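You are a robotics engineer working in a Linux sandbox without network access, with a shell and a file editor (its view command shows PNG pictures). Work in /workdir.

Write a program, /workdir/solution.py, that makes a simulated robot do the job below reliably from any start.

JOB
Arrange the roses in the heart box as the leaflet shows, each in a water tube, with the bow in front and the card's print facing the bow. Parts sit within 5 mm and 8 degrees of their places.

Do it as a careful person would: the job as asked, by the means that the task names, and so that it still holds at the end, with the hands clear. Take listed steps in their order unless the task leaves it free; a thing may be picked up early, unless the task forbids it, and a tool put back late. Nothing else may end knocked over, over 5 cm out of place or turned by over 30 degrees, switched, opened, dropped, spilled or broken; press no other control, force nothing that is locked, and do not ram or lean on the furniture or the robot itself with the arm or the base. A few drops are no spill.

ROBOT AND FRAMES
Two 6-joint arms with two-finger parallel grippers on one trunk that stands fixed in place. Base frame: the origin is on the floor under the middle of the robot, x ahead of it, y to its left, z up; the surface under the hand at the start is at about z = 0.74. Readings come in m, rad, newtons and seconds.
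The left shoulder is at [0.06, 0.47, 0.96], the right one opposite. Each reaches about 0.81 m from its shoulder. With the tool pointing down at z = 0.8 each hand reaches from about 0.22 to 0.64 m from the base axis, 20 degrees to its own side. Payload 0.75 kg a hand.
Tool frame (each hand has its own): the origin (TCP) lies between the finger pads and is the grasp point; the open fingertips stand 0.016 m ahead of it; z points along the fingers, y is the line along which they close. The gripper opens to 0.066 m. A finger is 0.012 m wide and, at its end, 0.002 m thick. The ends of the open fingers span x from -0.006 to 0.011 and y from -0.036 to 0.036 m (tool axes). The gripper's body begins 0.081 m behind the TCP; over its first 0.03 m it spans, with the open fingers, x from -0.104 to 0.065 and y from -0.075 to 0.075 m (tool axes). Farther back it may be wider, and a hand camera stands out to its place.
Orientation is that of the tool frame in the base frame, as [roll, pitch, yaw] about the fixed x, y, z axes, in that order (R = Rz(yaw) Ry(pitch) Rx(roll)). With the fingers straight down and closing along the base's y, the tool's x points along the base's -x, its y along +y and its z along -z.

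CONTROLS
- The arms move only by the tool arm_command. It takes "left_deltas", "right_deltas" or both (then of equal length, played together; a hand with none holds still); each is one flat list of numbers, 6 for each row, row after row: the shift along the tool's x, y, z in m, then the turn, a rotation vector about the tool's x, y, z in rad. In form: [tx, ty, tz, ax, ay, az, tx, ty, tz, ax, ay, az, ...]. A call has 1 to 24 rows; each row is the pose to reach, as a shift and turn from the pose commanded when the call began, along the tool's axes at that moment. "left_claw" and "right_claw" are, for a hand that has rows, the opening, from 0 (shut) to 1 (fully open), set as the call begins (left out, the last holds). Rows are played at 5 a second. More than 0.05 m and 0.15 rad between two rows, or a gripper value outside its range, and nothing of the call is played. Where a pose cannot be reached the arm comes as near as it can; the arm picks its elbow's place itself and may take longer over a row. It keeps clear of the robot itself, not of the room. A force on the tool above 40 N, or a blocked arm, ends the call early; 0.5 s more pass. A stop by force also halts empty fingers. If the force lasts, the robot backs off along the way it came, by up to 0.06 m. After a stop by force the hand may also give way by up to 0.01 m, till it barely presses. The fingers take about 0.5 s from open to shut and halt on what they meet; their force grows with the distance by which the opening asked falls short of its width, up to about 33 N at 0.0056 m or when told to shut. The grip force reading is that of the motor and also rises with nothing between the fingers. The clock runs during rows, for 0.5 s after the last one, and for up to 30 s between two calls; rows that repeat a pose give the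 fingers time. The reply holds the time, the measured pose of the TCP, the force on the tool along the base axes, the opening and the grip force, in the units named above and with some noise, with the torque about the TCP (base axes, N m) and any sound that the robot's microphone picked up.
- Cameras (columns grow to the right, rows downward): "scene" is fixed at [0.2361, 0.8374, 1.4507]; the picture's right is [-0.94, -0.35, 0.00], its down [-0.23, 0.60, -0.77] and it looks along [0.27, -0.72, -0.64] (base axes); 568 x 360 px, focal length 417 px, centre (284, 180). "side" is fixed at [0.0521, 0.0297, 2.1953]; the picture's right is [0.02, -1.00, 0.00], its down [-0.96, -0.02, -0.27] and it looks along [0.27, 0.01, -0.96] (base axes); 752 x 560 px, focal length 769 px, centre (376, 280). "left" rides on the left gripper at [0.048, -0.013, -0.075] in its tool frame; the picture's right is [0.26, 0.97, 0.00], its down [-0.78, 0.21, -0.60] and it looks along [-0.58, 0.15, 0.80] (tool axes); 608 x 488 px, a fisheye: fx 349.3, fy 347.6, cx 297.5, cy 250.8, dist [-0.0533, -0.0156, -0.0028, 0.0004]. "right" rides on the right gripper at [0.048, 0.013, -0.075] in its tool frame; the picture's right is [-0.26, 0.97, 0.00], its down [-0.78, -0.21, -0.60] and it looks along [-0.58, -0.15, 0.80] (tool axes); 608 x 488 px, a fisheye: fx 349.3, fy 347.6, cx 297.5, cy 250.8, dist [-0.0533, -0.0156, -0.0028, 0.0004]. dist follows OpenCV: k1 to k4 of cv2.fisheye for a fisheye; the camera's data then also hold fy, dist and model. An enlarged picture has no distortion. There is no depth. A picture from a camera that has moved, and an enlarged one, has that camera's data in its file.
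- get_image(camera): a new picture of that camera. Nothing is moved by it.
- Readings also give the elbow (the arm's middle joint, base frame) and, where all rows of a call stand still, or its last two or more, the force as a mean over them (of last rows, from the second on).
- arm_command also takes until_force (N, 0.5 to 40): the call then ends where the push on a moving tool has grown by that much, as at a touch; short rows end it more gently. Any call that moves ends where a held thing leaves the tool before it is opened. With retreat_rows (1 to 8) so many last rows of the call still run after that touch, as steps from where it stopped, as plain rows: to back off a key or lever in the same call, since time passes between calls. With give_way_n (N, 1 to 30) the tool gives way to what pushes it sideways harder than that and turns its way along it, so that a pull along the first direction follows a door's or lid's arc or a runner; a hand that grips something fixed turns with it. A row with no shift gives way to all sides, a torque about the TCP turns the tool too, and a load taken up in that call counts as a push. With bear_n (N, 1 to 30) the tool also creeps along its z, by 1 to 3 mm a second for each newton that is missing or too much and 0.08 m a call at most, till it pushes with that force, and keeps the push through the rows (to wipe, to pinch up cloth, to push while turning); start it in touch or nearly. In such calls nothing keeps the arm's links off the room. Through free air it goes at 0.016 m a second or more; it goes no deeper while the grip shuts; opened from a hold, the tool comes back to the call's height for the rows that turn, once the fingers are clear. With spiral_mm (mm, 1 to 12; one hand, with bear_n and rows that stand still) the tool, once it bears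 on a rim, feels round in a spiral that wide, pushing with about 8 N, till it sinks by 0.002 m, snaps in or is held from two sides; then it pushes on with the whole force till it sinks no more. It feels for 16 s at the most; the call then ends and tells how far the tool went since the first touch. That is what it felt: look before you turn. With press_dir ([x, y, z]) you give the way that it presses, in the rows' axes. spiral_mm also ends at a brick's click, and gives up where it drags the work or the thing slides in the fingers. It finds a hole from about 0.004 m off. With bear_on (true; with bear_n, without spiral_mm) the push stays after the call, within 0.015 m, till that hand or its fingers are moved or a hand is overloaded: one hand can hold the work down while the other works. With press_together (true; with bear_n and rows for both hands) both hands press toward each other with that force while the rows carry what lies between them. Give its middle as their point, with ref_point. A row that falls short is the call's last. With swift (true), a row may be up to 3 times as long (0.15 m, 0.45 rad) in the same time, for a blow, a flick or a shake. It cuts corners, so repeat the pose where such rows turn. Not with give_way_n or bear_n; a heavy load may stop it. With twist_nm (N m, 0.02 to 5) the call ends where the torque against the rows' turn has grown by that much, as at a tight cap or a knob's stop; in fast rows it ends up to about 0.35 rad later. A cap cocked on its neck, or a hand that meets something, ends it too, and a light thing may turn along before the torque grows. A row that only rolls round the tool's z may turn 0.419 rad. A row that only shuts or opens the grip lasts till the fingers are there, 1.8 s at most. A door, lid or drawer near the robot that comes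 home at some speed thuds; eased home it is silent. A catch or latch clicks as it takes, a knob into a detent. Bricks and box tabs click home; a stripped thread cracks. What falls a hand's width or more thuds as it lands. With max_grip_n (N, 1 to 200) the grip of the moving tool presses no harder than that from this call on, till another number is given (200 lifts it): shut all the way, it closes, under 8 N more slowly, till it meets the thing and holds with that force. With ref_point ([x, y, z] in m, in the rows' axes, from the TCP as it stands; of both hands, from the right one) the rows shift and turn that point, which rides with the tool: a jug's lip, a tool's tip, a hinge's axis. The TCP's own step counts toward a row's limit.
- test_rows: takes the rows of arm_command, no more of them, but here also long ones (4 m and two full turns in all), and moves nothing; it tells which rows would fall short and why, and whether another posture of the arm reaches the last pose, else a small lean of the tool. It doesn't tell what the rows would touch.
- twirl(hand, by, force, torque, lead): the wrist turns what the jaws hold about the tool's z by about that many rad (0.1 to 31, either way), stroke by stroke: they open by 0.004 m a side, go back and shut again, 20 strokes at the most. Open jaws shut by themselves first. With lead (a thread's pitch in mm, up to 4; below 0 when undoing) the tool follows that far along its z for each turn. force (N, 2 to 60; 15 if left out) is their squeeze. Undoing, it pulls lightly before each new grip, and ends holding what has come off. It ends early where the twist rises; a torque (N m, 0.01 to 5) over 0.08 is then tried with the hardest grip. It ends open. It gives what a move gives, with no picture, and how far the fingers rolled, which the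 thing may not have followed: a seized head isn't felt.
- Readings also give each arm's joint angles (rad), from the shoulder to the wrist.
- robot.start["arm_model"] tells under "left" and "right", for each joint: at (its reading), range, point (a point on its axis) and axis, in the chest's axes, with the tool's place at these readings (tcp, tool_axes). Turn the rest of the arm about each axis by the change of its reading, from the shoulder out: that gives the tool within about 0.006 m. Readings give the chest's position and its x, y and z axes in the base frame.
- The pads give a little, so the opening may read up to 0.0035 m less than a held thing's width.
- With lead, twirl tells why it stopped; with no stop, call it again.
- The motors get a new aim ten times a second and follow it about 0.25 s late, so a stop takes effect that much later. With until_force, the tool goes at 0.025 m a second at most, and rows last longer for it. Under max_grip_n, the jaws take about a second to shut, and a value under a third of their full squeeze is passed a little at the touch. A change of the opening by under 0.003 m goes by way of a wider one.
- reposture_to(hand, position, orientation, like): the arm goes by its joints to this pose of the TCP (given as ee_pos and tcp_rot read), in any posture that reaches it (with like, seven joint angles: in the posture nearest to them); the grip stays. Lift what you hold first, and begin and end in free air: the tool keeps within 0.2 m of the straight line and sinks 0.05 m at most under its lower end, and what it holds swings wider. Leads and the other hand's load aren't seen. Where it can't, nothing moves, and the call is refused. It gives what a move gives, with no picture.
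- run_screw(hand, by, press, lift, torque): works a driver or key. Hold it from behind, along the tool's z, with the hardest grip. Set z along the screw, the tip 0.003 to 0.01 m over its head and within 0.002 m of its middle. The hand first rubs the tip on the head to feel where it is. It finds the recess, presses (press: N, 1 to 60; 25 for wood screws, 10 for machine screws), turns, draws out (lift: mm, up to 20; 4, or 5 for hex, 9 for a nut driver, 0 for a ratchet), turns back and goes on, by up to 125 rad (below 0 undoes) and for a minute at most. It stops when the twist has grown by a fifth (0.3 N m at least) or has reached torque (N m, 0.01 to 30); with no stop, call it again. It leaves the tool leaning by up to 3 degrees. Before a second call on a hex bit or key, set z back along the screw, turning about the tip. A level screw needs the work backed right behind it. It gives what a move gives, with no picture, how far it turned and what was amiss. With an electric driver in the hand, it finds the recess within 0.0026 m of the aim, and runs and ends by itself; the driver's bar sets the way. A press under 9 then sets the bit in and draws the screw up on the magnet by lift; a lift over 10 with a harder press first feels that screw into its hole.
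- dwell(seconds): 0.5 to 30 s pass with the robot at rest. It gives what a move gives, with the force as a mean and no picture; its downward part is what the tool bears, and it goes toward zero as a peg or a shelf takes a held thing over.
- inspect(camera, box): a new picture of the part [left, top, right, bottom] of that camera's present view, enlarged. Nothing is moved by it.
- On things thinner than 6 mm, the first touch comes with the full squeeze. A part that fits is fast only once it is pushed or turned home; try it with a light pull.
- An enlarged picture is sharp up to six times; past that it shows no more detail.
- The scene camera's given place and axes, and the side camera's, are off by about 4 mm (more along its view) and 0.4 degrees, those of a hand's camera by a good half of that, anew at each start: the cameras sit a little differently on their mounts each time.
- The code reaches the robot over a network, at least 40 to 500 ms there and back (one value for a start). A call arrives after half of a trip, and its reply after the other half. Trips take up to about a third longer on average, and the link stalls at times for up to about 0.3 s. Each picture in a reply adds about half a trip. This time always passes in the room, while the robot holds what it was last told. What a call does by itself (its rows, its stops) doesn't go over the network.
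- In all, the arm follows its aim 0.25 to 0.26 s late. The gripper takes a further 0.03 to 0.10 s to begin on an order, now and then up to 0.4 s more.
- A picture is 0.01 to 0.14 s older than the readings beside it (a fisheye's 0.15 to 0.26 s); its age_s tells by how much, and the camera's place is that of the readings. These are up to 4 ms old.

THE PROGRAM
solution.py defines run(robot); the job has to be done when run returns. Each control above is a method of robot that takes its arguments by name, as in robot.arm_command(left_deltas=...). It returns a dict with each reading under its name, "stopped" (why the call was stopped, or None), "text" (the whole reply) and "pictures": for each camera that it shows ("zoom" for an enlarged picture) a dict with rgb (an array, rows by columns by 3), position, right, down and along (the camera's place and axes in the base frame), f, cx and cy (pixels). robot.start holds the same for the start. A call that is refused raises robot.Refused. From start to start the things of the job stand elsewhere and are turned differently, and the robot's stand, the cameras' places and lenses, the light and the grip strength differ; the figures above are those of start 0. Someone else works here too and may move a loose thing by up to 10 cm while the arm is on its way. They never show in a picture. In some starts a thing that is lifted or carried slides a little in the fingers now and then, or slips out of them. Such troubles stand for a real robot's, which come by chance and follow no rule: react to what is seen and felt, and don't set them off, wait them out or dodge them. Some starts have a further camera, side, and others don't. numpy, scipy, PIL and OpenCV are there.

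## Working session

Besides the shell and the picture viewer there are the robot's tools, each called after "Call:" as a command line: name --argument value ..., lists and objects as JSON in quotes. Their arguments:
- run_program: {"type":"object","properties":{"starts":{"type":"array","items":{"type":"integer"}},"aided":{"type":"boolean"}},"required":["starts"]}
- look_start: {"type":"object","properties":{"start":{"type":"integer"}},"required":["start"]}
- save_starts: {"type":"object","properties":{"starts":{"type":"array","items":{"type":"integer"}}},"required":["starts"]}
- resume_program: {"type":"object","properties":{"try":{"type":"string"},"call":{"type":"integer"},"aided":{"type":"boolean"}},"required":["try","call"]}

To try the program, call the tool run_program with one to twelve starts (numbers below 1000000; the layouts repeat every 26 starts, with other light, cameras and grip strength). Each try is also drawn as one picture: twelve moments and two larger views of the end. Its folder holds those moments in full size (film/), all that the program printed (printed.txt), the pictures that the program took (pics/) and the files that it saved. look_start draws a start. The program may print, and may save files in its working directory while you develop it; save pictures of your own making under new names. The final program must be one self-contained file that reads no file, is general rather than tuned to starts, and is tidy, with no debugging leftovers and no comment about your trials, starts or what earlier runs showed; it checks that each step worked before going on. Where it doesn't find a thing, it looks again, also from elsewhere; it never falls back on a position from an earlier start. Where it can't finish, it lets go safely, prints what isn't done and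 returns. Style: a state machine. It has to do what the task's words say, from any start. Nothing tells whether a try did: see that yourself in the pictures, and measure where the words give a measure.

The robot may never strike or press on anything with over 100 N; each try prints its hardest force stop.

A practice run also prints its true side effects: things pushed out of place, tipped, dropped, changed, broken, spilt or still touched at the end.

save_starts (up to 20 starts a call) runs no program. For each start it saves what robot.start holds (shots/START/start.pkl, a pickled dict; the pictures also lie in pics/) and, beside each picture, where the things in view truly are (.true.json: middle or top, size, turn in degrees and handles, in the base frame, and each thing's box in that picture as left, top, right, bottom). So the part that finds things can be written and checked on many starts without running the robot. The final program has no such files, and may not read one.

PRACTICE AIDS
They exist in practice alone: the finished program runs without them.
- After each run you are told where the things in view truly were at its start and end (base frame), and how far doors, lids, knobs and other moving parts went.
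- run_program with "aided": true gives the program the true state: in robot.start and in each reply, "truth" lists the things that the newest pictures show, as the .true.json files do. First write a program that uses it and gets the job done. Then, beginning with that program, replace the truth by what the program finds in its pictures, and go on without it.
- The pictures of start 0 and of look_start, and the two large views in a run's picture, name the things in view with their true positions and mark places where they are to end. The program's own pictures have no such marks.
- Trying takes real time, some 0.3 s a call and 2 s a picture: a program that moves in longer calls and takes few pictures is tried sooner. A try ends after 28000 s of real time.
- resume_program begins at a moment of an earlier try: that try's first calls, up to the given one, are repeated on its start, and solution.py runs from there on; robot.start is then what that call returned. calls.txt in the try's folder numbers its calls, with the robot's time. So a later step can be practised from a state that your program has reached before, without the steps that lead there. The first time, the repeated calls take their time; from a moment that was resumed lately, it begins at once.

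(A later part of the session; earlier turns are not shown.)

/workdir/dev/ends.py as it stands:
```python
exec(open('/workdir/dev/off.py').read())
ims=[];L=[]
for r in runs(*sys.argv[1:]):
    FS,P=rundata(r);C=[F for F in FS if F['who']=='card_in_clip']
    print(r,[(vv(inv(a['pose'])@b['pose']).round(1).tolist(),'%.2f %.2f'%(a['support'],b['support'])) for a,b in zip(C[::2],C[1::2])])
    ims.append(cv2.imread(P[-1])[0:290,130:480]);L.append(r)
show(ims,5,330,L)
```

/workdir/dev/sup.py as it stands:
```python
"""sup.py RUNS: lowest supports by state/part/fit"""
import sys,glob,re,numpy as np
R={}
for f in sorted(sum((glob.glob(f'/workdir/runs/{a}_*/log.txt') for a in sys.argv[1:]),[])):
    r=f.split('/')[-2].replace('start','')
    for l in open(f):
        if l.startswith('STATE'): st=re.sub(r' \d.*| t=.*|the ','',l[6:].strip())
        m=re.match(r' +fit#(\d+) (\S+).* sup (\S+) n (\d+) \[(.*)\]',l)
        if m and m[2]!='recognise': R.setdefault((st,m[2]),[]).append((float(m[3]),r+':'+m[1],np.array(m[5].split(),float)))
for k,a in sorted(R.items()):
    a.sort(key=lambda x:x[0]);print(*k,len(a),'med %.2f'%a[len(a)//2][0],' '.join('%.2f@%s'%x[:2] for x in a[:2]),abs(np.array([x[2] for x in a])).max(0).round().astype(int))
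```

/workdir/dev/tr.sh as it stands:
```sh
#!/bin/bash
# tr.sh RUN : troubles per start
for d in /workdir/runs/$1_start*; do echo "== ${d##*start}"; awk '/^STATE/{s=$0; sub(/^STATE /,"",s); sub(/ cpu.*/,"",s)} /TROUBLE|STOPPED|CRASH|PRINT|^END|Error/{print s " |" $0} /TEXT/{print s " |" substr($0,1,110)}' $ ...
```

Call:
run_program --starts '[222,223,224,225,226,227,228,239,242,246]'

```text
start 222: the program ran to its end; ended at 1191 s after 693 calls; force stops 0; side effects: none; picture: runs/022_start222/film.png
truly, at the start (base frame, m): heart box middle [0.511, 0.01, 0.783], turned -88.0 degrees; tube insert middle [0.523, 0.301, 0.765], turned -95.0 degrees; capped water tube middle [0.294, 0.104, 0.785], turned -93.0 degrees; short red rose middle [0.49, -0.27, 0.81], turned -75.0 degrees; capped water tube middle [0.291, 0.056, 0.785], turned -93.0 degrees; short pink rose middle [0.392, -0.215, 0.81], turned -28.0 degrees; capped water tube middle [0.288, 0.008, 0.785], turned -93.0 degrees; short pink rose middle [0.567, -0.25, 0.81], turned 19.0 degrees; capped water tube middle [0.286, -0.04, 0.785], turned -93.0 degrees; short white rose middle [0.435, -0.368, 0.81], turned 66.0 degrees; capped water tube middle [0.342, 0.101, 0.785], turned -93.0 degrees; short red rose middle [0.512, -0.347, 0.81], turned 113.0 degrees; capped water tube middle [0.339, 0.053, 0.785], turned -93.0 degrees; short red rose middle [0.414, -0.291, 0.81], turned 160.0 degrees; capped water tube middle [0.336, 0.005, 0.785], turned -93.0 degrees; short red rose middle [0.589, -0.327, 0.81], turned -153.0 degrees
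truly, at the end (base frame, m): heart box middle [0.512, 0.311, 0.783], turned -91.0 degrees; tube insert middle [0.512, 0.312, 0.769], turned -91.0 degrees; capped water tube middle [0.587, 0.272, 0.784], turned -41.0 degrees; short red rose middle [0.548, 0.234, 0.815], turned -56.0 degrees; capped water tube middle [0.589, 0.35, 0.784], turned -46.0 degrees; short pink rose middle [0.509, 0.274, 0.815], turned -36.0 degrees; capped water tube middle [0.548, 0.234, 0.784], turned -37.0 degrees; short pink rose middle [0.51, 0.352, 0.815], turned 37.0 degrees; capped water tube middle [0.551, 0.389, 0.784], turned -40.0 degrees; short white rose middle [0.55, 0.311, 0.815], turned 47.0 degrees; capped water tube middle [0.549, 0.312, 0.784], turned -88.0 degrees; short red rose middle [0.588, 0.351, 0.815], turned -172.0 degrees; capped water tube middle [0.509, 0.273, 0.784], turned -41.0 degrees; short red rose middle [0.587, 0.272, 0.815], turned 153.0 degrees; capped water tube middle [0.511, 0.352, 0.784], turned -42.0 degrees; short red rose middle [0.471, 0.313, 0.815], turned -126.0 degrees

start 223: the program ran to its end; ended at 1199 s after 736 calls; force stops 0; side effects: none; picture: runs/022_start223/film.png
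truly, at the start (base frame, m): heart box middle [0.494, 0.03, 0.783], turned -90.0 degrees; tube insert middle [0.431, 0.287, 0.765], turned -89.0 degrees; capped water tube middle [0.298, 0.101, 0.785], turned -99.0 degrees; short red rose middle [0.508, -0.238, 0.81], turned -83.0 degrees; capped water tube middle [0.29, 0.054, 0.785], turned -99.0 degrees; short pink rose middle [0.418, -0.17, 0.81], turned -36.0 degrees; capped water tube middle [0.283, 0.006, 0.785], turned -99.0 degrees; short pink rose middle [0.586, -0.228, 0.81], turned 11.0 degrees; capped water tube middle [0.275, -0.041, 0.785], turned -99.0 degrees; short white rose middle [0.44, -0.327, 0.81], turned 58.0 degrees; capped water tube middle [0.345, 0.093, 0.785], turned -99.0 degrees; short red rose middle [0.519, -0.317, 0.81], turned 105.0 degrees; capped water tube middle [0.338, 0.046, 0.785], turned -99.0 degrees; short red rose middle [0.429, -0.248, 0.81], turned 152.0 degrees; capped water tube middle [0.33, -0.001, 0.785], turned -99.0 degrees; short red rose middle [0.598, -0.308, 0.81], turned -161.0 degrees
truly, at the end (base frame, m): heart box middle [0.467, 0.21, 0.783], turned -91.0 degrees; tube insert middle [0.466, 0.21, 0.769], turned -90.0 degrees; capped water tube middle [0.541, 0.17, 0.784], turned -135.0 degrees; short red rose middle [0.502, 0.132, 0.815], turned -172.0 degrees; capped water tube middle [0.542, 0.248, 0.784], turned -20.0 degrees; short pink rose middle [0.463, 0.172, 0.815], turned -74.0 degrees; capped water tube middle [0.502, 0.132, 0.784], turned -44.0 degrees; short pink rose middle [0.463, 0.249, 0.815], turned -14.0 degrees; capped water tube middle [0.503, 0.287, 0.784], turned -35.0 degrees; short white rose middle [0.502, 0.21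, 0.815], turned 39.0 degrees; capped water tube middle [0.503, 0.21, 0.784], turned 9.0 degrees; short red rose middle [0.541, 0.248, 0.815], turned 128.0 degrees; capped water tube middle [0.463, 0.171, 0.784], turned -45.0 degrees; short red rose middle [0.541, 0.17, 0.815], turned 43.0 degrees; capped water tube middle [0.464, 0.249, 0.784], turned -45.0 degrees; short red rose middle [0.424, 0.211, 0.815], turned 178.0 degrees

start 224: the program ran to its end; ended at 1362 s after 753 calls; force stops 0; side effects: none; picture: runs/022_start224/film.png
truly, at the start (base frame, m): heart box middle [0.467, -0.052, 0.783], turned -97.0 degrees; tube insert middle [0.492, 0.271, 0.765], turned -90.0 degrees; capped water tube middle [0.237, 0.057, 0.785], turned -95.0 degrees; short red rose middle [0.473, -0.323, 0.81], turned -92.0 degrees; capped water tube middle [0.233, 0.01, 0.785], turned -95.0 degrees; short pink rose middle [0.395, -0.241, 0.81], turned -45.0 degrees; capped water tube middle [0.228, -0.038, 0.785], turned -95.0 degrees; short pink rose middle [0.552, -0.326, 0.81], turned 2.0 degrees; capped water tube middle [0.224, -0.086, 0.785], turned -95.0 degrees; short white rose middle [0.391, -0.4, 0.81], turned 49.0 degrees; capped water tube middle [0.285, 0.053, 0.785], turned -95.0 degrees; short red rose middle [0.471, -0.403, 0.81], turned 96.0 degrees; capped water tube middle [0.28, 0.005, 0.785], turned -95.0 degrees; short red rose middle [0.394, -0.32, 0.81], turned 143.0 degrees; capped water tube middle [0.276, -0.043, 0.785], turned -95.0 degrees; short red rose middle [0.55, -0.407, 0.81], turned -170.0 degrees
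truly, at the end (base frame, m): heart box middle [0.421, 0.142, 0.783], turned -90.0 degrees; tube insert middle [0.423, 0.143, 0.769], turned -90.0 degrees; capped water tube middle [0.499, 0.105, 0.784], turned -51.0 degrees; short red rose middle [0.459, 0.066, 0.815], turned -112.0 degrees; capped water tube middle [0.499, 0.182, 0.784], turned -44.0 degrees; short pink rose middle [0.421, 0.104, 0.815], turned -67.0 degrees; capped water tube middle [0.46, 0.065, 0.784], turned -37.0 degrees; short pink rose middle [0.421, 0.181, 0.815], turned -11.0 degrees; capped water tube middle [0.46, 0.221, 0.784], turned -45.0 degrees; short white rose middle [0.46, 0.143, 0.815], turned 53.0 degrees; capped water tube middle [0.46, 0.143, 0.784], turned -90.0 degrees; short red rose middle [0.499, 0.183, 0.815], turned 130.0 degrees; capped water tube middle [0.421, 0.104, 0.784], turned -45.0 degrees; short red rose middle [0.499, 0.105, 0.815], turned 74.0 degrees; capped water tube middle [0.421, 0.182, 0.784], turned -42.0 degrees; short red rose middle [0.383, 0.144, 0.815], turned -177.0 degrees

start 225: the program ran to its end; ended at 1210 s after 750 calls; force stops 0; side effects: none; picture: runs/022_start225/film.png
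truly, at the start (base frame, m): heart box middle [0.602, 0.136, 0.783], turned -95.0 degrees; tube insert middle [0.494, 0.484, 0.765], turned 167.0 degrees; capped water tube middle [0.388, 0.141, 0.785], turned -90.0 degrees; short red rose middle [0.608, -0.199, 0.81], turned -80.0 degrees; capped water tube middle [0.389, 0.093, 0.785], turned -90.0 degrees; short pink rose middle [0.515, -0.136, 0.81], turned -33.0 degrees; capped water tube middle [0.389, 0.045, 0.785], turned -90.0 degrees; short pink rose middle [0.686, -0.186, 0.81], turned 14.0 degrees; capped water tube middle [0.389, -0.003, 0.785], turned -90.0 degrees; short white rose middle [0.545, -0.292, 0.81], turned 61.0 degrees; capped water tube middle [0.436, 0.141, 0.785], turned -90.0 degrees; short red rose middle [0.623, -0.278, 0.81], turned 108.0 degrees; capped water tube middle [0.437, 0.093, 0.785], turned -90.0 degrees; short red rose middle [0.53, -0.213, 0.81], turned 155.0 degrees; capped water tube middle [0.437, 0.045, 0.785], turned -90.0 degrees; short red rose middle [0.702, -0.265, 0.81], turned -158.0 degrees
truly, at the end (base frame, m): heart box middle [0.541, 0.413, 0.783], turned -90.0 degrees; tube insert middle [0.542, 0.411, 0.769], turned -91.0 degrees; capped water tube middle [0.618, 0.371, 0.784], turned -91.0 degrees; short red rose middle [0.579, 0.333, 0.815], turned -101.0 degrees; capped water tube middle [0.618, 0.45, 0.784], turned -51.0 degrees; short pink rose middle [0.54, 0.372, 0.815], turned -72.0 degrees; capped water tube middle [0.578, 0.333, 0.784], turned -40.0 degrees; short pink rose middle [0.54, 0.45, 0.815], turned -13.0 degrees; capped water tube middle [0.58, 0.488, 0.784], turned -46.0 degrees; short white rose middle [0.579, 0.411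, 0.815], turned 18.0 degrees; capped water tube middle [0.579, 0.411, 0.784], turned -105.0 degrees; short red rose middle [0.618, 0.45, 0.815], turned 117.0 degrees; capped water tube middle [0.54, 0.373, 0.784], turned -39.0 degrees; short red rose middle [0.617, 0.372, 0.815], turned 84.0 degrees; capped water tube middle [0.54, 0.45, 0.784], turned -45.0 degrees; short red rose middle [0.502, 0.412, 0.815], turned 156.0 degrees

start 226: the program ran to its end; ended at 1368 s after 786 calls; force stops 0; side effects: none; picture: runs/022_start226/film.png
truly, at the start (base frame, m): heart box middle [0.494, 0.144, 0.783], turned -94.0 degrees; tube insert middle [0.466, 0.409, 0.765], turned -91.0 degrees; capped water tube middle [0.28, 0.194, 0.785], turned -87.0 degrees; short red rose middle [0.5, -0.14, 0.81], turned -85.0 degrees; capped water tube middle [0.283, 0.146, 0.785], turned -87.0 degrees; short pink rose middle [0.413, -0.069, 0.81], turned -38.0 degrees; capped water tube middle [0.285, 0.098, 0.785], turned -87.0 degrees; short pink rose middle [0.579, -0.134, 0.81], turned 9.0 degrees; capped water tube middle [0.288, 0.05, 0.785], turned -87.0 degrees; short white rose middle [0.428, -0.227, 0.81], turned 56.0 degrees; capped water tube middle [0.328, 0.197, 0.785], turned -87.0 degrees; short red rose middle [0.508, -0.22, 0.81], turned 103.0 degrees; capped water tube middle [0.331, 0.149, 0.785], turned -87.0 degrees; short red rose middle [0.421, -0.147, 0.81], turned 150.0 degrees; capped water tube middle [0.333, 0.101, 0.785], turned -87.0 degrees; short red rose middle [0.587, -0.214, 0.81], turned -163.0 degrees
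truly, at the end (base frame, m): heart box middle [0.484, 0.258, 0.783], turned -90.0 degrees; tube insert middle [0.487, 0.259, 0.769], turned -90.0 degrees; capped water tube middle [0.563, 0.22, 0.784], turned -90.0 degrees; short red rose middle [0.523, 0.181, 0.815], turned -94.0 degrees; capped water tube middle [0.563, 0.298, 0.784], turned -44.0 degrees; short pink rose middle [0.485, 0.22, 0.815], turned -72.0 degrees; capped water tube middle [0.524, 0.181, 0.784], turned -45.0 degrees; short pink rose middle [0.484, 0.297, 0.815], turned 37.0 degrees; capped water tube middle [0.524, 0.336, 0.784], turned -43.0 degrees; short white rose middle [0.525, 0.259, 0.815], turned 83.0 degrees; capped water tube middle [0.524, 0.259, 0.784], turned -89.0 degrees; short red rose middle [0.563, 0.298, 0.815], turned -177.0 degrees; capped water tube middle [0.485, 0.22, 0.784], turned 0.0 degrees; short red rose middle [0.563, 0.22, 0.815], turned 91.0 degrees; capped water tube middle [0.485, 0.297, 0.784], turned -45.0 degrees; short red rose middle [0.446, 0.259, 0.815], turned -131.0 degrees

start 227: the program ran to its end; ended at 1310 s after 706 calls; force stops 0; side effects: none; picture: runs/022_start227/film.png
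truly, at the start (base frame, m): heart box middle [0.489, -0.011, 0.783], turned -90.0 degrees; tube insert middle [0.444, 0.264, 0.765], turned -67.0 degrees; capped water tube middle [0.213, 0.051, 0.785], turned -83.0 degrees; short red rose middle [0.455, -0.291, 0.81], turned -110.0 degrees; capped water tube middle [0.219, 0.003, 0.785], turned -83.0 degrees; short pink rose middle [0.407, -0.19, 0.81], turned -63.0 degrees; capped water tube middle [0.224, -0.045, 0.785], turned -83.0 degrees; short pink rose middle [0.53, -0.319, 0.81], turned -16.0 degrees; capped water tube middle [0.23, -0.092, 0.785], turned -83.0 degrees; short white rose middle [0.354, -0.339, 0.81], turned 31.0 degrees; capped water tube middle [0.261, 0.056, 0.785], turned -83.0 degrees; short red rose middle [0.429, -0.367, 0.81], turned 78.0 degrees; capped water tube middle [0.267, 0.008, 0.785], turned -83.0 degrees; short red rose middle [0.381, -0.264, 0.81], turned 125.0 degrees; capped water tube middle [0.272, -0.039, 0.785], turned -83.0 degrees; short red rose middle [0.503, -0.395, 0.81], turned 172.0 degrees
truly, at the end (base frame, m): heart box middle [0.4, 0.132, 0.783], turned -90.0 degrees; tube insert middle [0.401, 0.132, 0.769], turned -90.0 degrees; capped water tube middle [0.477, 0.094, 0.784], turned -90.0 degrees; short red rose middle [0.438, 0.055, 0.815], turned -59.0 degrees; capped water tube middle [0.476, 0.172, 0.784], turned 0.0 degrees; short pink rose middle [0.399, 0.093, 0.815], turned -88.0 degrees; capped water tube middle [0.439, 0.055, 0.784], turned 2.0 degrees; short pink rose middle [0.399, 0.171, 0.815], turned -20.0 degrees; capped water tube middle [0.438, 0.211, 0.784], turned 6.0 degrees; short white rose middle [0.438, 0.132, 0.815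], turned 21.0 degrees; capped water tube middle [0.438, 0.132, 0.784], turned -90.0 degrees; short red rose middle [0.477, 0.172, 0.815], turned 152.0 degrees; capped water tube middle [0.399, 0.094, 0.784], turned -6.0 degrees; short red rose middle [0.478, 0.093, 0.815], turned 121.0 degrees; capped water tube middle [0.399, 0.171, 0.784], turned 0.0 degrees; short red rose middle [0.437, 0.211, 0.815], turned -154.0 degrees

start 228: the program ran to its end; ended at 1211 s after 744 calls; force stops 0; side effects: none; picture: runs/022_start228/film.png
truly, at the start (base frame, m): heart box middle [0.5, 0.019, 0.783], turned -89.0 degrees; tube insert middle [0.523, 0.303, 0.765], turned 173.0 degrees; capped water tube middle [0.287, 0.044, 0.785], turned -87.0 degrees; short red rose middle [0.519, -0.294, 0.81], turned -78.0 degrees; capped water tube middle [0.289, -0.004, 0.785], turned -87.0 degrees; short pink rose middle [0.423, -0.233, 0.81], turned -31.0 degrees; capped water tube middle [0.291, -0.052, 0.785], turned -87.0 degrees; short pink rose middle [0.596, -0.278, 0.81], turned 16.0 degrees; capped water tube middle [0.294, -0.1, 0.785], turned -87.0 degrees; short white rose middle [0.457, -0.388, 0.81], turned 63.0 degrees; capped water tube middle [0.335, 0.046, 0.785], turned -87.0 degrees; short red rose middle [0.536, -0.372, 0.81], turned 110.0 degrees; capped water tube middle [0.337, -0.002, 0.785], turned -87.0 degrees; short red rose middle [0.441, -0.31, 0.81], turned 157.0 degrees; capped water tube middle [0.339, -0.05, 0.785], turned -87.0 degrees; short red rose middle [0.614, -0.357, 0.81], turned -156.0 degrees
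truly, at the end (base frame, m): heart box middle [0.471, 0.218, 0.783], turned -90.0 degrees; tube insert middle [0.471, 0.218, 0.769], turned -90.0 degrees; capped water tube middle [0.546, 0.178, 0.784], turned -45.0 degrees; short red rose middle [0.506, 0.139, 0.815], turned -80.0 degrees; capped water tube middle [0.547, 0.256, 0.784], turned -21.0 degrees; short pink rose middle [0.468, 0.178, 0.815], turned -105.0 degrees; capped water tube middle [0.507, 0.14, 0.784], turned -1.0 degrees; short pink rose middle [0.468, 0.256, 0.815], turned 15.0 degrees; capped water tube middle [0.508, 0.295, 0.784], turned 8.0 degrees; short white rose middle [0.508, 0.217, 0.815], turned 66.0 degrees; capped water tube middle [0.507, 0.217, 0.784], turned -90.0 degrees; short red rose middle [0.546, 0.256, 0.815], turned 165.0 degrees; capped water tube middle [0.468, 0.178, 0.784], turned -46.0 degrees; short red rose middle [0.545, 0.178, 0.815], turned 103.0 degrees; capped water tube middle [0.469, 0.256, 0.784], turned -45.0 degrees; short red rose middle [0.43, 0.217, 0.815], turned -158.0 degrees

start 239: the program ran to its end; ended at 1127 s after 723 calls; force stops 0; side effects: none; picture: runs/022_start239/film.png
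truly, at the start (base frame, m): heart box middle [0.551, 0.09, 0.783], turned -88.0 degrees; tube insert middle [0.594, 0.385, 0.765], turned -91.0 degrees; capped water tube middle [0.343, 0.156, 0.785], turned -88.0 degrees; short red rose middle [0.578, -0.181, 0.81], turned -81.0 degrees; capped water tube middle [0.344, 0.108, 0.785], turned -88.0 degrees; short pink rose middle [0.486, -0.116, 0.81], turned -34.0 degrees; capped water tube middle [0.345, 0.06, 0.785], turned -88.0 degrees; short pink rose middle [0.657, -0.169, 0.81], turned 13.0 degrees; capped water tube middle [0.347, 0.012, 0.785], turned -88.0 degrees; short white rose middle [0.513, -0.272, 0.81], turned 60.0 degrees; capped water tube middle [0.391, 0.157, 0.785], turned -88.0 degrees; short red rose middle [0.592, -0.26, 0.81], turned 107.0 degrees; capped water tube middle [0.392, 0.109, 0.785], turned -88.0 degrees; short red rose middle [0.5, -0.193, 0.81], turned 154.0 degrees; capped water tube middle [0.393, 0.061, 0.785], turned -88.0 degrees; short red rose middle [0.67, -0.248, 0.81], turned -159.0 degrees
truly, at the end (base frame, m): heart box middle [0.535, 0.387, 0.783], turned -90.0 degrees; tube insert middle [0.537, 0.386, 0.769], turned -90.0 degrees; capped water tube middle [0.613, 0.347, 0.784], turned -44.0 degrees; short red rose middle [0.574, 0.309, 0.815], turned 11.0 degrees; capped water tube middle [0.612, 0.425, 0.784], turned -42.0 degrees; short pink rose middle [0.535, 0.348, 0.815], turned -12.0 degrees; capped water tube middle [0.574, 0.308, 0.784], turned -45.0 degrees; short pink rose middle [0.535, 0.424, 0.815], turned 14.0 degrees; capped water tube middle [0.573, 0.464, 0.784], turned -45.0 degrees; short white rose middle [0.574, 0.386, 0.815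], turned 133.0 degrees; capped water tube middle [0.573, 0.386, 0.784], turned -90.0 degrees; short red rose middle [0.612, 0.425, 0.815], turned -139.0 degrees; capped water tube middle [0.535, 0.347, 0.784], turned -39.0 degrees; short red rose middle [0.613, 0.347, 0.815], turned 164.0 degrees; capped water tube middle [0.535, 0.425, 0.784], turned -45.0 degrees; short red rose middle [0.496, 0.386, 0.815], turned -87.0 degrees

start 242: the program ran to its end; ended at 1236 s after 702 calls; force stops 0; side effects: none; picture: runs/022_start242/film.png
truly, at the start (base frame, m): heart box middle [0.544, 0.18, 0.783], turned -90.0 degrees; tube insert middle [0.57, 0.441, 0.765], turned -80.0 degrees; capped water tube middle [0.338, 0.248, 0.785], turned -86.0 degrees; short red rose middle [0.577, -0.068, 0.81], turned -83.0 degrees; capped water tube middle [0.341, 0.2, 0.785], turned -86.0 degrees; short pink rose middle [0.487, 0.0, 0.81], turned -36.0 degrees; capped water tube middle [0.345, 0.152, 0.785], turned -86.0 degrees; short pink rose middle [0.656, -0.058, 0.81], turned 11.0 degrees; capped water tube middle [0.348, 0.104, 0.785], turned -86.0 degrees; short white rose middle [0.508, -0.157, 0.81], turned 58.0 degrees; capped water tube middle [0.386, 0.252, 0.785], turned -86.0 degrees; short red rose middle [0.588, -0.147, 0.81], turned 105.0 degrees; capped water tube middle [0.389, 0.204, 0.785], turned -86.0 degrees; short red rose middle [0.498, -0.078, 0.81], turned 152.0 degrees; capped water tube middle [0.393, 0.156, 0.785], turned -86.0 degrees; short red rose middle [0.667, -0.138, 0.81], turned -161.0 degrees
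truly, at the end (base frame, m): heart box middle [0.541, 0.417, 0.783], turned -90.0 degrees; tube insert middle [0.543, 0.416, 0.769], turned -90.0 degrees; capped water tube middle [0.619, 0.378, 0.784], turned -90.0 degrees; short red rose middle [0.581, 0.339, 0.815], turned -155.0 degrees; capped water tube middle [0.618, 0.456, 0.784], turned -75.0 degrees; short pink rose middle [0.54, 0.377, 0.815], turned -166.0 degrees; capped water tube middle [0.58, 0.339, 0.784], turned -45.0 degrees; short pink rose middle [0.541, 0.455, 0.815], turned 44.0 degrees; capped water tube middle [0.579, 0.494, 0.784], turned -40.0 degrees; short white rose middle [0.58, 0.416, 0.815], turned -72.0 degrees; capped water tube middle [0.58, 0.416, 0.784], turned -90.0 degrees; short red rose middle [0.618, 0.456, 0.815], turned 28.0 degrees; capped water tube middle [0.541, 0.377, 0.784], turned -58.0 degrees; short red rose middle [0.618, 0.378, 0.815], turned 33.0 degrees; capped water tube middle [0.54, 0.455, 0.784], turned -43.0 degrees; short red rose middle [0.501, 0.416, 0.815], turned -103.0 degrees

start 246: the program ran to its end; ended at 1239 s after 751 calls; force stops 1, the hardest at 40 N; side effects: none; picture: runs/022_start246/film.png
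truly, at the start (base frame, m): heart box middle [0.617, 0.131, 0.783], turned -97.0 degrees; tube insert middle [0.641, 0.408, 0.765], turned -87.0 degrees; capped water tube middle [0.384, 0.202, 0.785], turned -90.0 degrees; short red rose middle [0.611, -0.149, 0.81], turned -108.0 degrees; capped water tube middle [0.384, 0.154, 0.785], turned -90.0 degrees; short pink rose middle [0.558, -0.05, 0.81], turned -61.0 degrees; capped water tube middle [0.384, 0.106, 0.785], turned -90.0 degrees; short pink rose middle [0.686, -0.174, 0.81], turned -14.0 degrees; capped water tube middle [0.384, 0.058, 0.785], turned -90.0 degrees; short white rose middle [0.511, -0.201, 0.81], turned 33.0 degrees; capped water tube middle [0.432, 0.202, 0.785], turned -90.0 degrees; short red rose middle [0.587, -0.225, 0.81], turned 80.0 degrees; capped water tube middle [0.432, 0.154, 0.785], turned -90.0 degrees; short red rose middle [0.536, -0.125, 0.81], turned 127.0 degrees; capped water tube middle [0.432, 0.106, 0.785], turned -90.0 degrees; short red rose middle [0.662, -0.251, 0.81], turned 174.0 degrees
truly, at the end (base frame, m): heart box middle [0.545, 0.486, 0.783], turned -91.0 degrees; tube insert middle [0.545, 0.485, 0.769], turned -90.0 degrees; capped water tube middle [0.621, 0.446, 0.784], turned -43.0 degrees; short red rose middle [0.582, 0.408, 0.815], turned -165.0 degrees; capped water tube middle [0.621, 0.524, 0.784], turned -45.0 degrees; short pink rose middle [0.543, 0.524, 0.815], turned -133.0 degrees; capped water tube middle [0.582, 0.407, 0.784], turned -45.0 degrees; short pink rose middle [0.544, 0.447, 0.815], turned -67.0 degrees; capped water tube middle [0.583, 0.563, 0.784], turned -47.0 degrees; short white rose middle [0.582,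 0.486, 0.815], turned -23.0 degrees; capped water tube middle [0.582, 0.485, 0.784], turned -80.0 degrees; short red rose middle [0.621, 0.446, 0.815], turned -23.0 degrees; capped water tube middle [0.543, 0.447, 0.784], turned -45.0 degrees; short red rose middle [0.62, 0.525, 0.815], turned 128.0 degrees; capped water tube middle [0.543, 0.524, 0.784], turned -46.0 degrees; short red rose middle [0.582, 0.563, 0.815], turned 134.0 degrees
```

```bash
cd /workdir; dev/tr.sh 022 | grep -v "forced\|box has been moved" | cut -c1-170; python3 dev/sup.py 022; rm -f out/a.png; python3 dev/ends.py 022
```

```text
== 222
review t=1184 call 690 |END t=1191
== 223
review t=1192 call 733 |END t=1199
== 224
review t=1325 call 740 |END t=1362
== 225
review t=1204 call 747 |END t=1210
== 226
check_part the card t=1238 call 717 | TROUBLE the card is not in its place
review t=1361 call 783 |END t=1368
== 227
review t=1302 call 703 |END t=1310
== 228
review t=1204 call 741 |END t=1211
== 239
review t=1120 call 720 |END t=1126
== 242
review t=1229 call 699 |END t=1236
== 246
take_rose rose 2 (pink) t=424 call 276 | STOPPED call 289 stopped in row 2 (right hand): the force on the tool passed its limit at 40 N (the readings are from after the s
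take_rose rose 2 (pink) t=424 call 276 | TEXT 446.4 stops so far: 1, the hardest at 40 N
take_rose rose 2 (pink) t=424 call 276 | TEXT 446.4 stopped in row 2 (right hand): the force on the tool passed its limit at 40 N (the readings are f
take_rose rose 2 (pink) t=424 call 276 | TROUBLE the right arm stopped: stopped in row 2 (right hand): the force on the tool passed its limit at 40 N (the readings are fr
recover rose 2 (pink) t=446 call 289 | TEXT 447.8 stops so far: 1, the hardest at 40 N
recover rose 2 (pink) t=446 call 289 | TEXT 448.6 stops so far: 1, the hardest at 40 N
recover rose 2 (pink) t=446 call 289 | TEXT 450.1 stops so far: 1, the hardest at 40 N
recover rose 2 (pink) t=446 call 289 | TEXT 452.3 stops so far: 1, the hardest at 40 N
recover rose 2 (pink) t=446 call 289 | TEXT 453.1 stops so far: 1, the hardest at 40 N
recover rose 2 (pink) t=446 call 289 | TEXT 456.4 stops so far: 1, the hardest at 40 N
pass_rose rose 2 (pink) t=456 call 296 | TEXT 458.6 stops so far: 1, the hardest at 40 N
pass_rose rose 2 (pink) t=456 call 296 | TEXT 462.2 stops so far: 1, the hardest at 40 N
pass_rose rose 2 (pink) t=456 call 296 | TEXT 466.4 stops so far: 1, the hardest at 40 N
check_insert insert check_insert 10 med 0.99 0.97@022_228:85 0.98@022_223:91 [3 5 2 0 1 1]
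check_part bow misfit 10 med 0.92 0.86@022_223:294 0.87@022_242:285 [3 2 2 1 0 1]
check_part card card_in_clip 38 med 0.81 0.62@022_223:304 0.63@022_225:299 [9 4 5 0 7 4]
check_part card examine 10 med 0.88 0.71@022_223:305 0.74@022_239:306 [4 6 0 1 0 4]
check_part card holder misfit 10 med 0.86 0.79@022_222:141 0.82@022_228:140 [4 2 4 2 1 2]
check_part rose bloom 80 med 0.99 0.86@022_222:220 0.88@022_222:155 [0 0 0 0 0 0]
check_part tube misfit 81 med 0.81 0.63@022_222:101 0.63@022_225:98 [ 0  1 27  1  0  0]
find_card card examine 10 med 0.75 0.71@022_239:299 0.72@022_224:298 [6 4 0 1 1 1]
lay_insert insert lay_insert 10 med 0.99 0.90@022_227:81 0.91@022_246:65 [1 1 1 0 2 2]
pass_rose rose find_mouth 64 med 1.00 0.80@022_246:194 0.93@022_224:165 [5 4 0 0 0 0]
pass_rose rose fit_held 127 med 1.00 0.53@022_242:207 0.59@022_242:142 [0 2 0 2 2 0]
pass_rose rose show 38 med 0.88 0.76@022_228:251 0.77@022_223:258 [7 1 5 4 4 0]
recover bow find_box 10 med 0.22 0.15@022_223:285 0.16@022_226:281 [7 3 0 0 0 2]
recover card card_in_clip 2 med 0.87 0.74@022_226:311 0.87@022_226:310 [3 3 2 0 4 2]
recover card find_box 1 med 0.64 0.64@022_226:309 [2 1 0 0 0 1]
recover rose find_box 30 med 0.90 0.09@022_223:236 0.11@022_226:231 [7 3 4 0 0 3]
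recover tube find_box 10 med 0.09 0.02@022_227:101 0.06@022_246:85 [3 6 0 0 0 3]
set_part bow find_mouth 10 med 0.82 0.64@022_223:292 0.67@022_228:285 [2 4 0 0 0 0]
set_part bow fit_held 20 med 0.88 0.51@022_222:289 0.59@022_225:288 [0 0 0 2 2 0]
set_part card find_mouth 10 med 0.94 0.88@022_223:301 0.89@022_222:296 [7 2 0 0 0 0]
set_part card fit_held 20 med 1.00 0.86@022_224:300 0.88@022_227:291 [ 3  1  2  3 10  1]
set_part card holder find_mouth 10 med 0.91 0.83@022_222:139 0.85@022_242:134 [1 4 0 0 0 0]
set_part card holder fit_held 20 med 0.89 0.78@022_222:140 0.79@022_228:139 [0 0 4 1 1 2]
set_part rose find_mouth 80 med 1.00 0.66@022_225:201 0.83@022_222:204 [4 3 0 0 0 0]
set_part rose fit_held 80 med 0.94 0.62@022_242:254 0.72@022_222:239 [0 2 0 2 1 0]
set_part rose stalk_enters 80 med 1.00 0.51@022_222:219 0.53@022_224:223 [3 2 0 0 0 0]
set_part tube find_mouth 80 med 0.98 0.65@022_225:86 0.65@022_225:114 [4 2 0 0 0 0]
set_part tube fit_held 160 med 0.77 0.55@022_228:132 0.62@022_226:113 [0 2 3 4 3 0]
survey insert learn_camera 20 med 1.00 0.99@022_222:0 0.99@022_224:0 [4 2 9 0 0 0]
take_card card examine 10 med 1.00 0.77@022_223:299 0.77@022_225:294 [7 2 0 2 1 1]
take_insert insert lift_insert 10 med 0.96 0.94@022_224:85 0.96@022_222:81 [2 2 2 0 0 0]
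take_over_rose rose find_leaning 100 med 0.92 0.55@022_246:153 0.57@022_246:237 [1 0 3 0 8 0]
take_over_rose rose find_mouth 200 med 1.00 0.00@022_246:198 0.00@022_246:231 [5 4 0 0 0 0]
take_pick bow examine 10 med 0.92 0.88@022_225:279 0.90@022_222:280 [2 4 0 1 1 1]
take_pick card holder examine 10 med 0.95 0.92@022_246:118 0.93@022_239:140 [3 2 0 1 1 3]
take_rose rose bloom 80 med 0.99 0.85@022_223:163 0.86@022_225:155 [0 0 0 0 0 0]
take_rose rose find_standing 80 med 0.91 0.00@022_222:159 0.00@022_222:224 [4 7 0 1 0 0]
take_tube tube examine 80 med 0.96 0.82@022_227:85 0.83@022_224:106 [2 3 0 1 1 0]
022_222 [([-1.3, 0.0, 0.5, -0.0, -3.4, -2.1], '0.88 0.68')]
022_223 [([0.4, 0.0, 0.8, 0.0, 5.3, 2.4], '0.85 0.62'), ([0.8, 0.0, 0.3, 0.0, -1.2, -1.9], '0.81 0.75')]
022_224 [([9.0, 0.0, 0.2, -0.0, -3.1, -2.9], '0.90 0.71'), ([0.7, 0.0, -0.1, 0.0, -2.6, -1.0], '0.89 0.67')]
022_225 [([5.7, 0.0, -1.0, 0.0, -2.0, -2.4], '0.94 0.63'), ([1.3, -0.0, -1.0, -0.0, -3.0, -2.0], '0.93 0.64')]
022_226 [([-2.7, -0.0, 0.5, 0.0, -5.5, -3.8], '0.90 0.64'), ([-1.4, 0.0, 0.4, 0.0, -7.1, -3.1], '0.84 0.66'), ([-2.9, 0.0, 0.9, 0.0, -4.8, -0.3], '0.87 0.65'), ([-3.0, -0.0, 0.8, -0.0, -4.2, -0.7], '0.89 0.67'), ([-1.1, 0.0, 0.4, 0.0, -4.1, -2.0], '0.87 0.74')]
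022_227 [([3.2, -0.0, -0.5, 0.0, -2.1, -3.1], '0.89 0.70'), ([1.5, 0.0, -0.2, 0.0, -2.4, -1.5], '0.89 0.71')]
022_228 [([-1.1, 0.0, -0.4, 0.0, -3.0, -2.4], '0.84 0.72')]
022_239 [([3.2, 0.0, 0.9, 0.0, 0.9, -2.7], '0.82 0.64'), ([1.7, 0.0, 0.5, -0.0, -2.7, -0.5], '0.85 0.73')]
022_242 [([-0.2, 0.0, -1.0, 0.0, -0.5, -1.9], '0.90 0.75')]
022_246 [([3.2, 0.0, 0.6, -0.0, -2.4, -1.5], '0.85 0.75'), ([0.2, 0.0, 1.0, -0.0, -3.8, -1.6], '0.87 0.63')]
```

View /workdir/out/a.png

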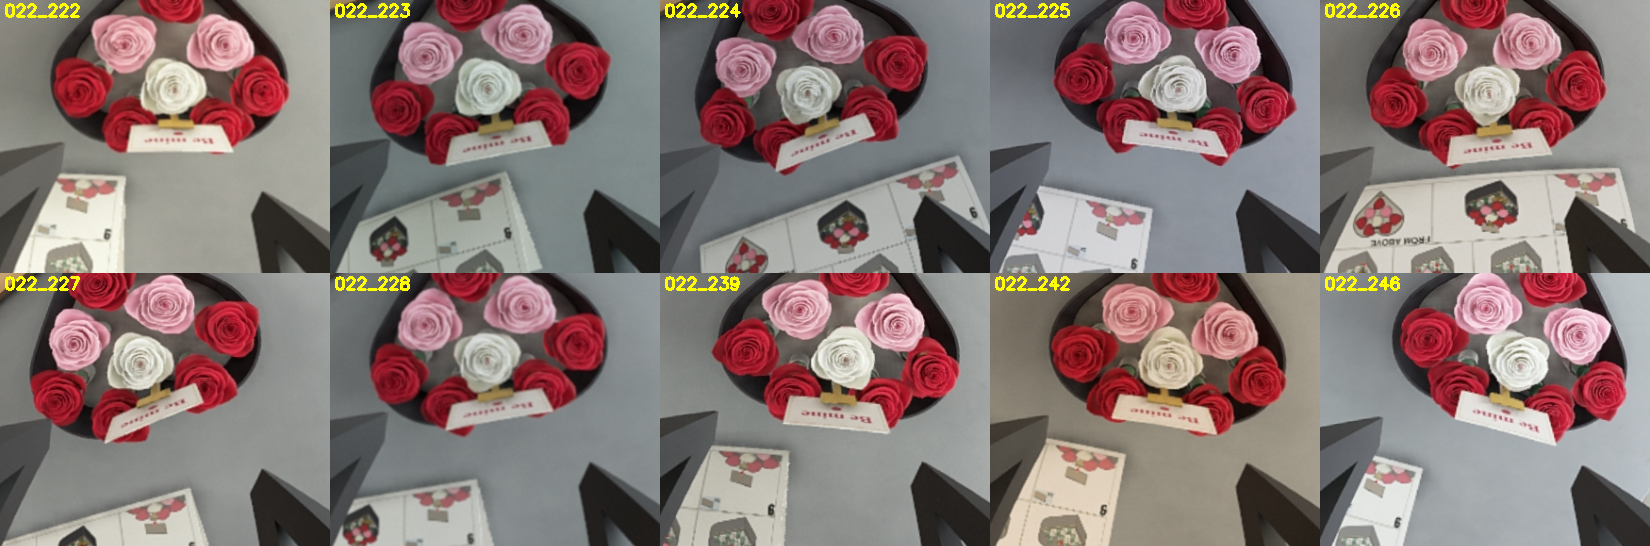

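```bash
cd /workdir; grep -A26 "STATE take_rose rose 2" runs/022_start246/log.txt | grep -v "stops so far" | cut -c1-200; echo; grep -h "move right take_rose" runs/022_*/log.txt | awk -F'[][]' '{split($2,a," "); if (a[3]<-4) print}'; sed -n '/STATE check_part the card t/,$p' runs/022_start226/log.txt
```

```text
STATE take_rose rose 2 (pink) t=424 call 276 cpu 36 MB 273
    fit#137 recognise rose rack sup 0.98 n 90 [0.3 1.1 1.8 0.  0.  2. ]
    fit#138 recognise rose rack sup 0.98 n 90 [0.4 1.1 1.8 0.  0.  0.1]
    fit#139 bloom pink sup 0.94 n 8 [ 0. -0.  0.  0.  0. -0.]
    fit#140 find_standing sup 0.99 n 82 [ 2.8 -5.2  0.   0.1 -0.2 -0. ]
    settle [ 0.7 -0.   0.7  0.1 -0.1 -0. ]
    grip 44.6
    move right take_rose [ -3.5  -2.5 -34.8  -1.1   2.3  -0.1] gap 44.6
  STOPPED call 289 stopped in row 2 (right hand): the force on the tool passed its limit at 40 N (the readings are from after the stop); th
  TEXT 446.4 stopped in row 2 (right hand): the force on the tool passed its limit at 40 N (the readings are from after the stop); the commanded pose is now the measured one
  TROUBLE the right arm stopped: stopped in row 2 (right hand): the force on the tool passed its limit at 40 N (the readings are from after the stop); the commanded pose is now the measured one
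STATE recover rose 2 (pink) t=446 call 289 cpu 37 MB 273
    move right recover [ 3.   1.  19.8  0.8 -2.1 -0. ] gap 44.6
    move right recover [-0.7 -0.2 17.7  0.8 -1.9  0. ] gap 44.6
    fit#141 recognise tube rack sup 1.00 n 48 [ 1.4 -0.1 -0.6  0.   0.   0.2]
    fit#142 recognise tube rack sup 1.00 n 48 [-1.6 -0.1 -0.6  0.   0.  -0.3]
STATE pass_rose rose 2 (pink) t=456 call 296 cpu 37 MB 273
    fit#143 show sup 0.98 n 232 [ 1.4  0.2  0.8 -0.5 -0.8 -0. ]

    move right take_rose [ -3.5  -2.5 -34.8  -1.1   2.3  -0.1] gap 44.6
STATE check_part the card t=1238 call 717 cpu 77 MB 273
    fit#297 card_in_clip sup 0.90 n 192 [ 0.8 -1.1  2.   0.   0.2 -0.2]
    fit#298 card_in_clip sup 0.64 n 264 [-2.7 -0.   0.5  0.  -5.5 -3.8]
    fit#299 examine sup 0.92 n 98 [2.5 4.8 0.  0.1 0.2 4.3]
    settle [-0.1 -0.4  0.1  0.   0.1  0.1]
    grip 0.1
    move left centred [-0.9 -0.1  1.  -0.   0.1  0.1] gap 0.1
    settle [ 0.2 -0.5  1.2  0.  -0.1 -0.2]
    fit#300 card_in_clip sup 0.84 n 192 [-1.4  0.4  2.   0.  -0.   0.6]
    fit#301 card_in_clip sup 0.66 n 264 [-1.4  0.   0.4  0.  -7.1 -3.1]
    fit#302 examine sup 0.86 n 98 [ 3.5  5.3  0.  -0.   0.1  4.1]
    settle [-0.8 -1.4  0.6 -0.   0.2 -0.1]
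    grip 0.1
    move left centred [-0.1 -0.6 -1.2  0.1  0.2 -0.1] gap 0.1
    settle [ 0.3  0.8  1.4 -0.  -0.1  0. ]
    fit#303 card_in_clip sup 0.87 n 192 [-3.   2.3  1.6 -0.  -0.3  1.6]
    fit#304 card_in_clip sup 0.65 n 264 [-2.9  0.   0.9  0.  -4.8 -0.3]
    fit#305 examine sup 0.79 n 98 [ 2.4  5.8  0.  -0.1  0.1  0.4]
    settle [ 0.8  0.9 -0.1 -0.1  0.1  0.2]
    grip 0.4
    move left centred [-0.9 -0.2  1.1 -0.   0.1 -0.3] gap 0.4
    settle [-0.7 -0.8  1.1  0.   0.1 -0.2]
    fit#306 card_in_clip sup 0.89 n 192 [-3.   1.6  1.6  0.  -0.3  1. ]
    fit#307 card_in_clip sup 0.67 n 264 [-3.  -0.   0.8 -0.  -4.2 -0.7]
    fit#308 examine sup 0.82 n 98 [ 1.3  5.1  0.  -0.2  0.1  0.1]
    settle [-0.4  0.7  0.4 -0.1 -0.   0.1]
    grip 0.1
    move left centred [-0.1 -0.7  1.7 -0.  -0.1 -0.2] gap 0.1
    settle [-0.1  0.6  2.   0.2 -0.3  0.2]
  TROUBLE the card is not in its place
STATE recover the card t=1345 call 773 cpu 82 MB 273
    fit#309 find_box  sup 0.64 n 62 [ 2.1  1.1 -0.2  0.   0.  -1.1]
    fit#310 card_in_clip sup 0.87 n 192 [-3.3  3.   2.4 -0.  -0.2  0.5]
    fit#311 card_in_clip sup 0.74 n 264 [-1.1  0.   0.4  0.  -4.1 -2. ]
STATE review  t=1361 call 783 cpu 83 MB 273
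END t=1368
```

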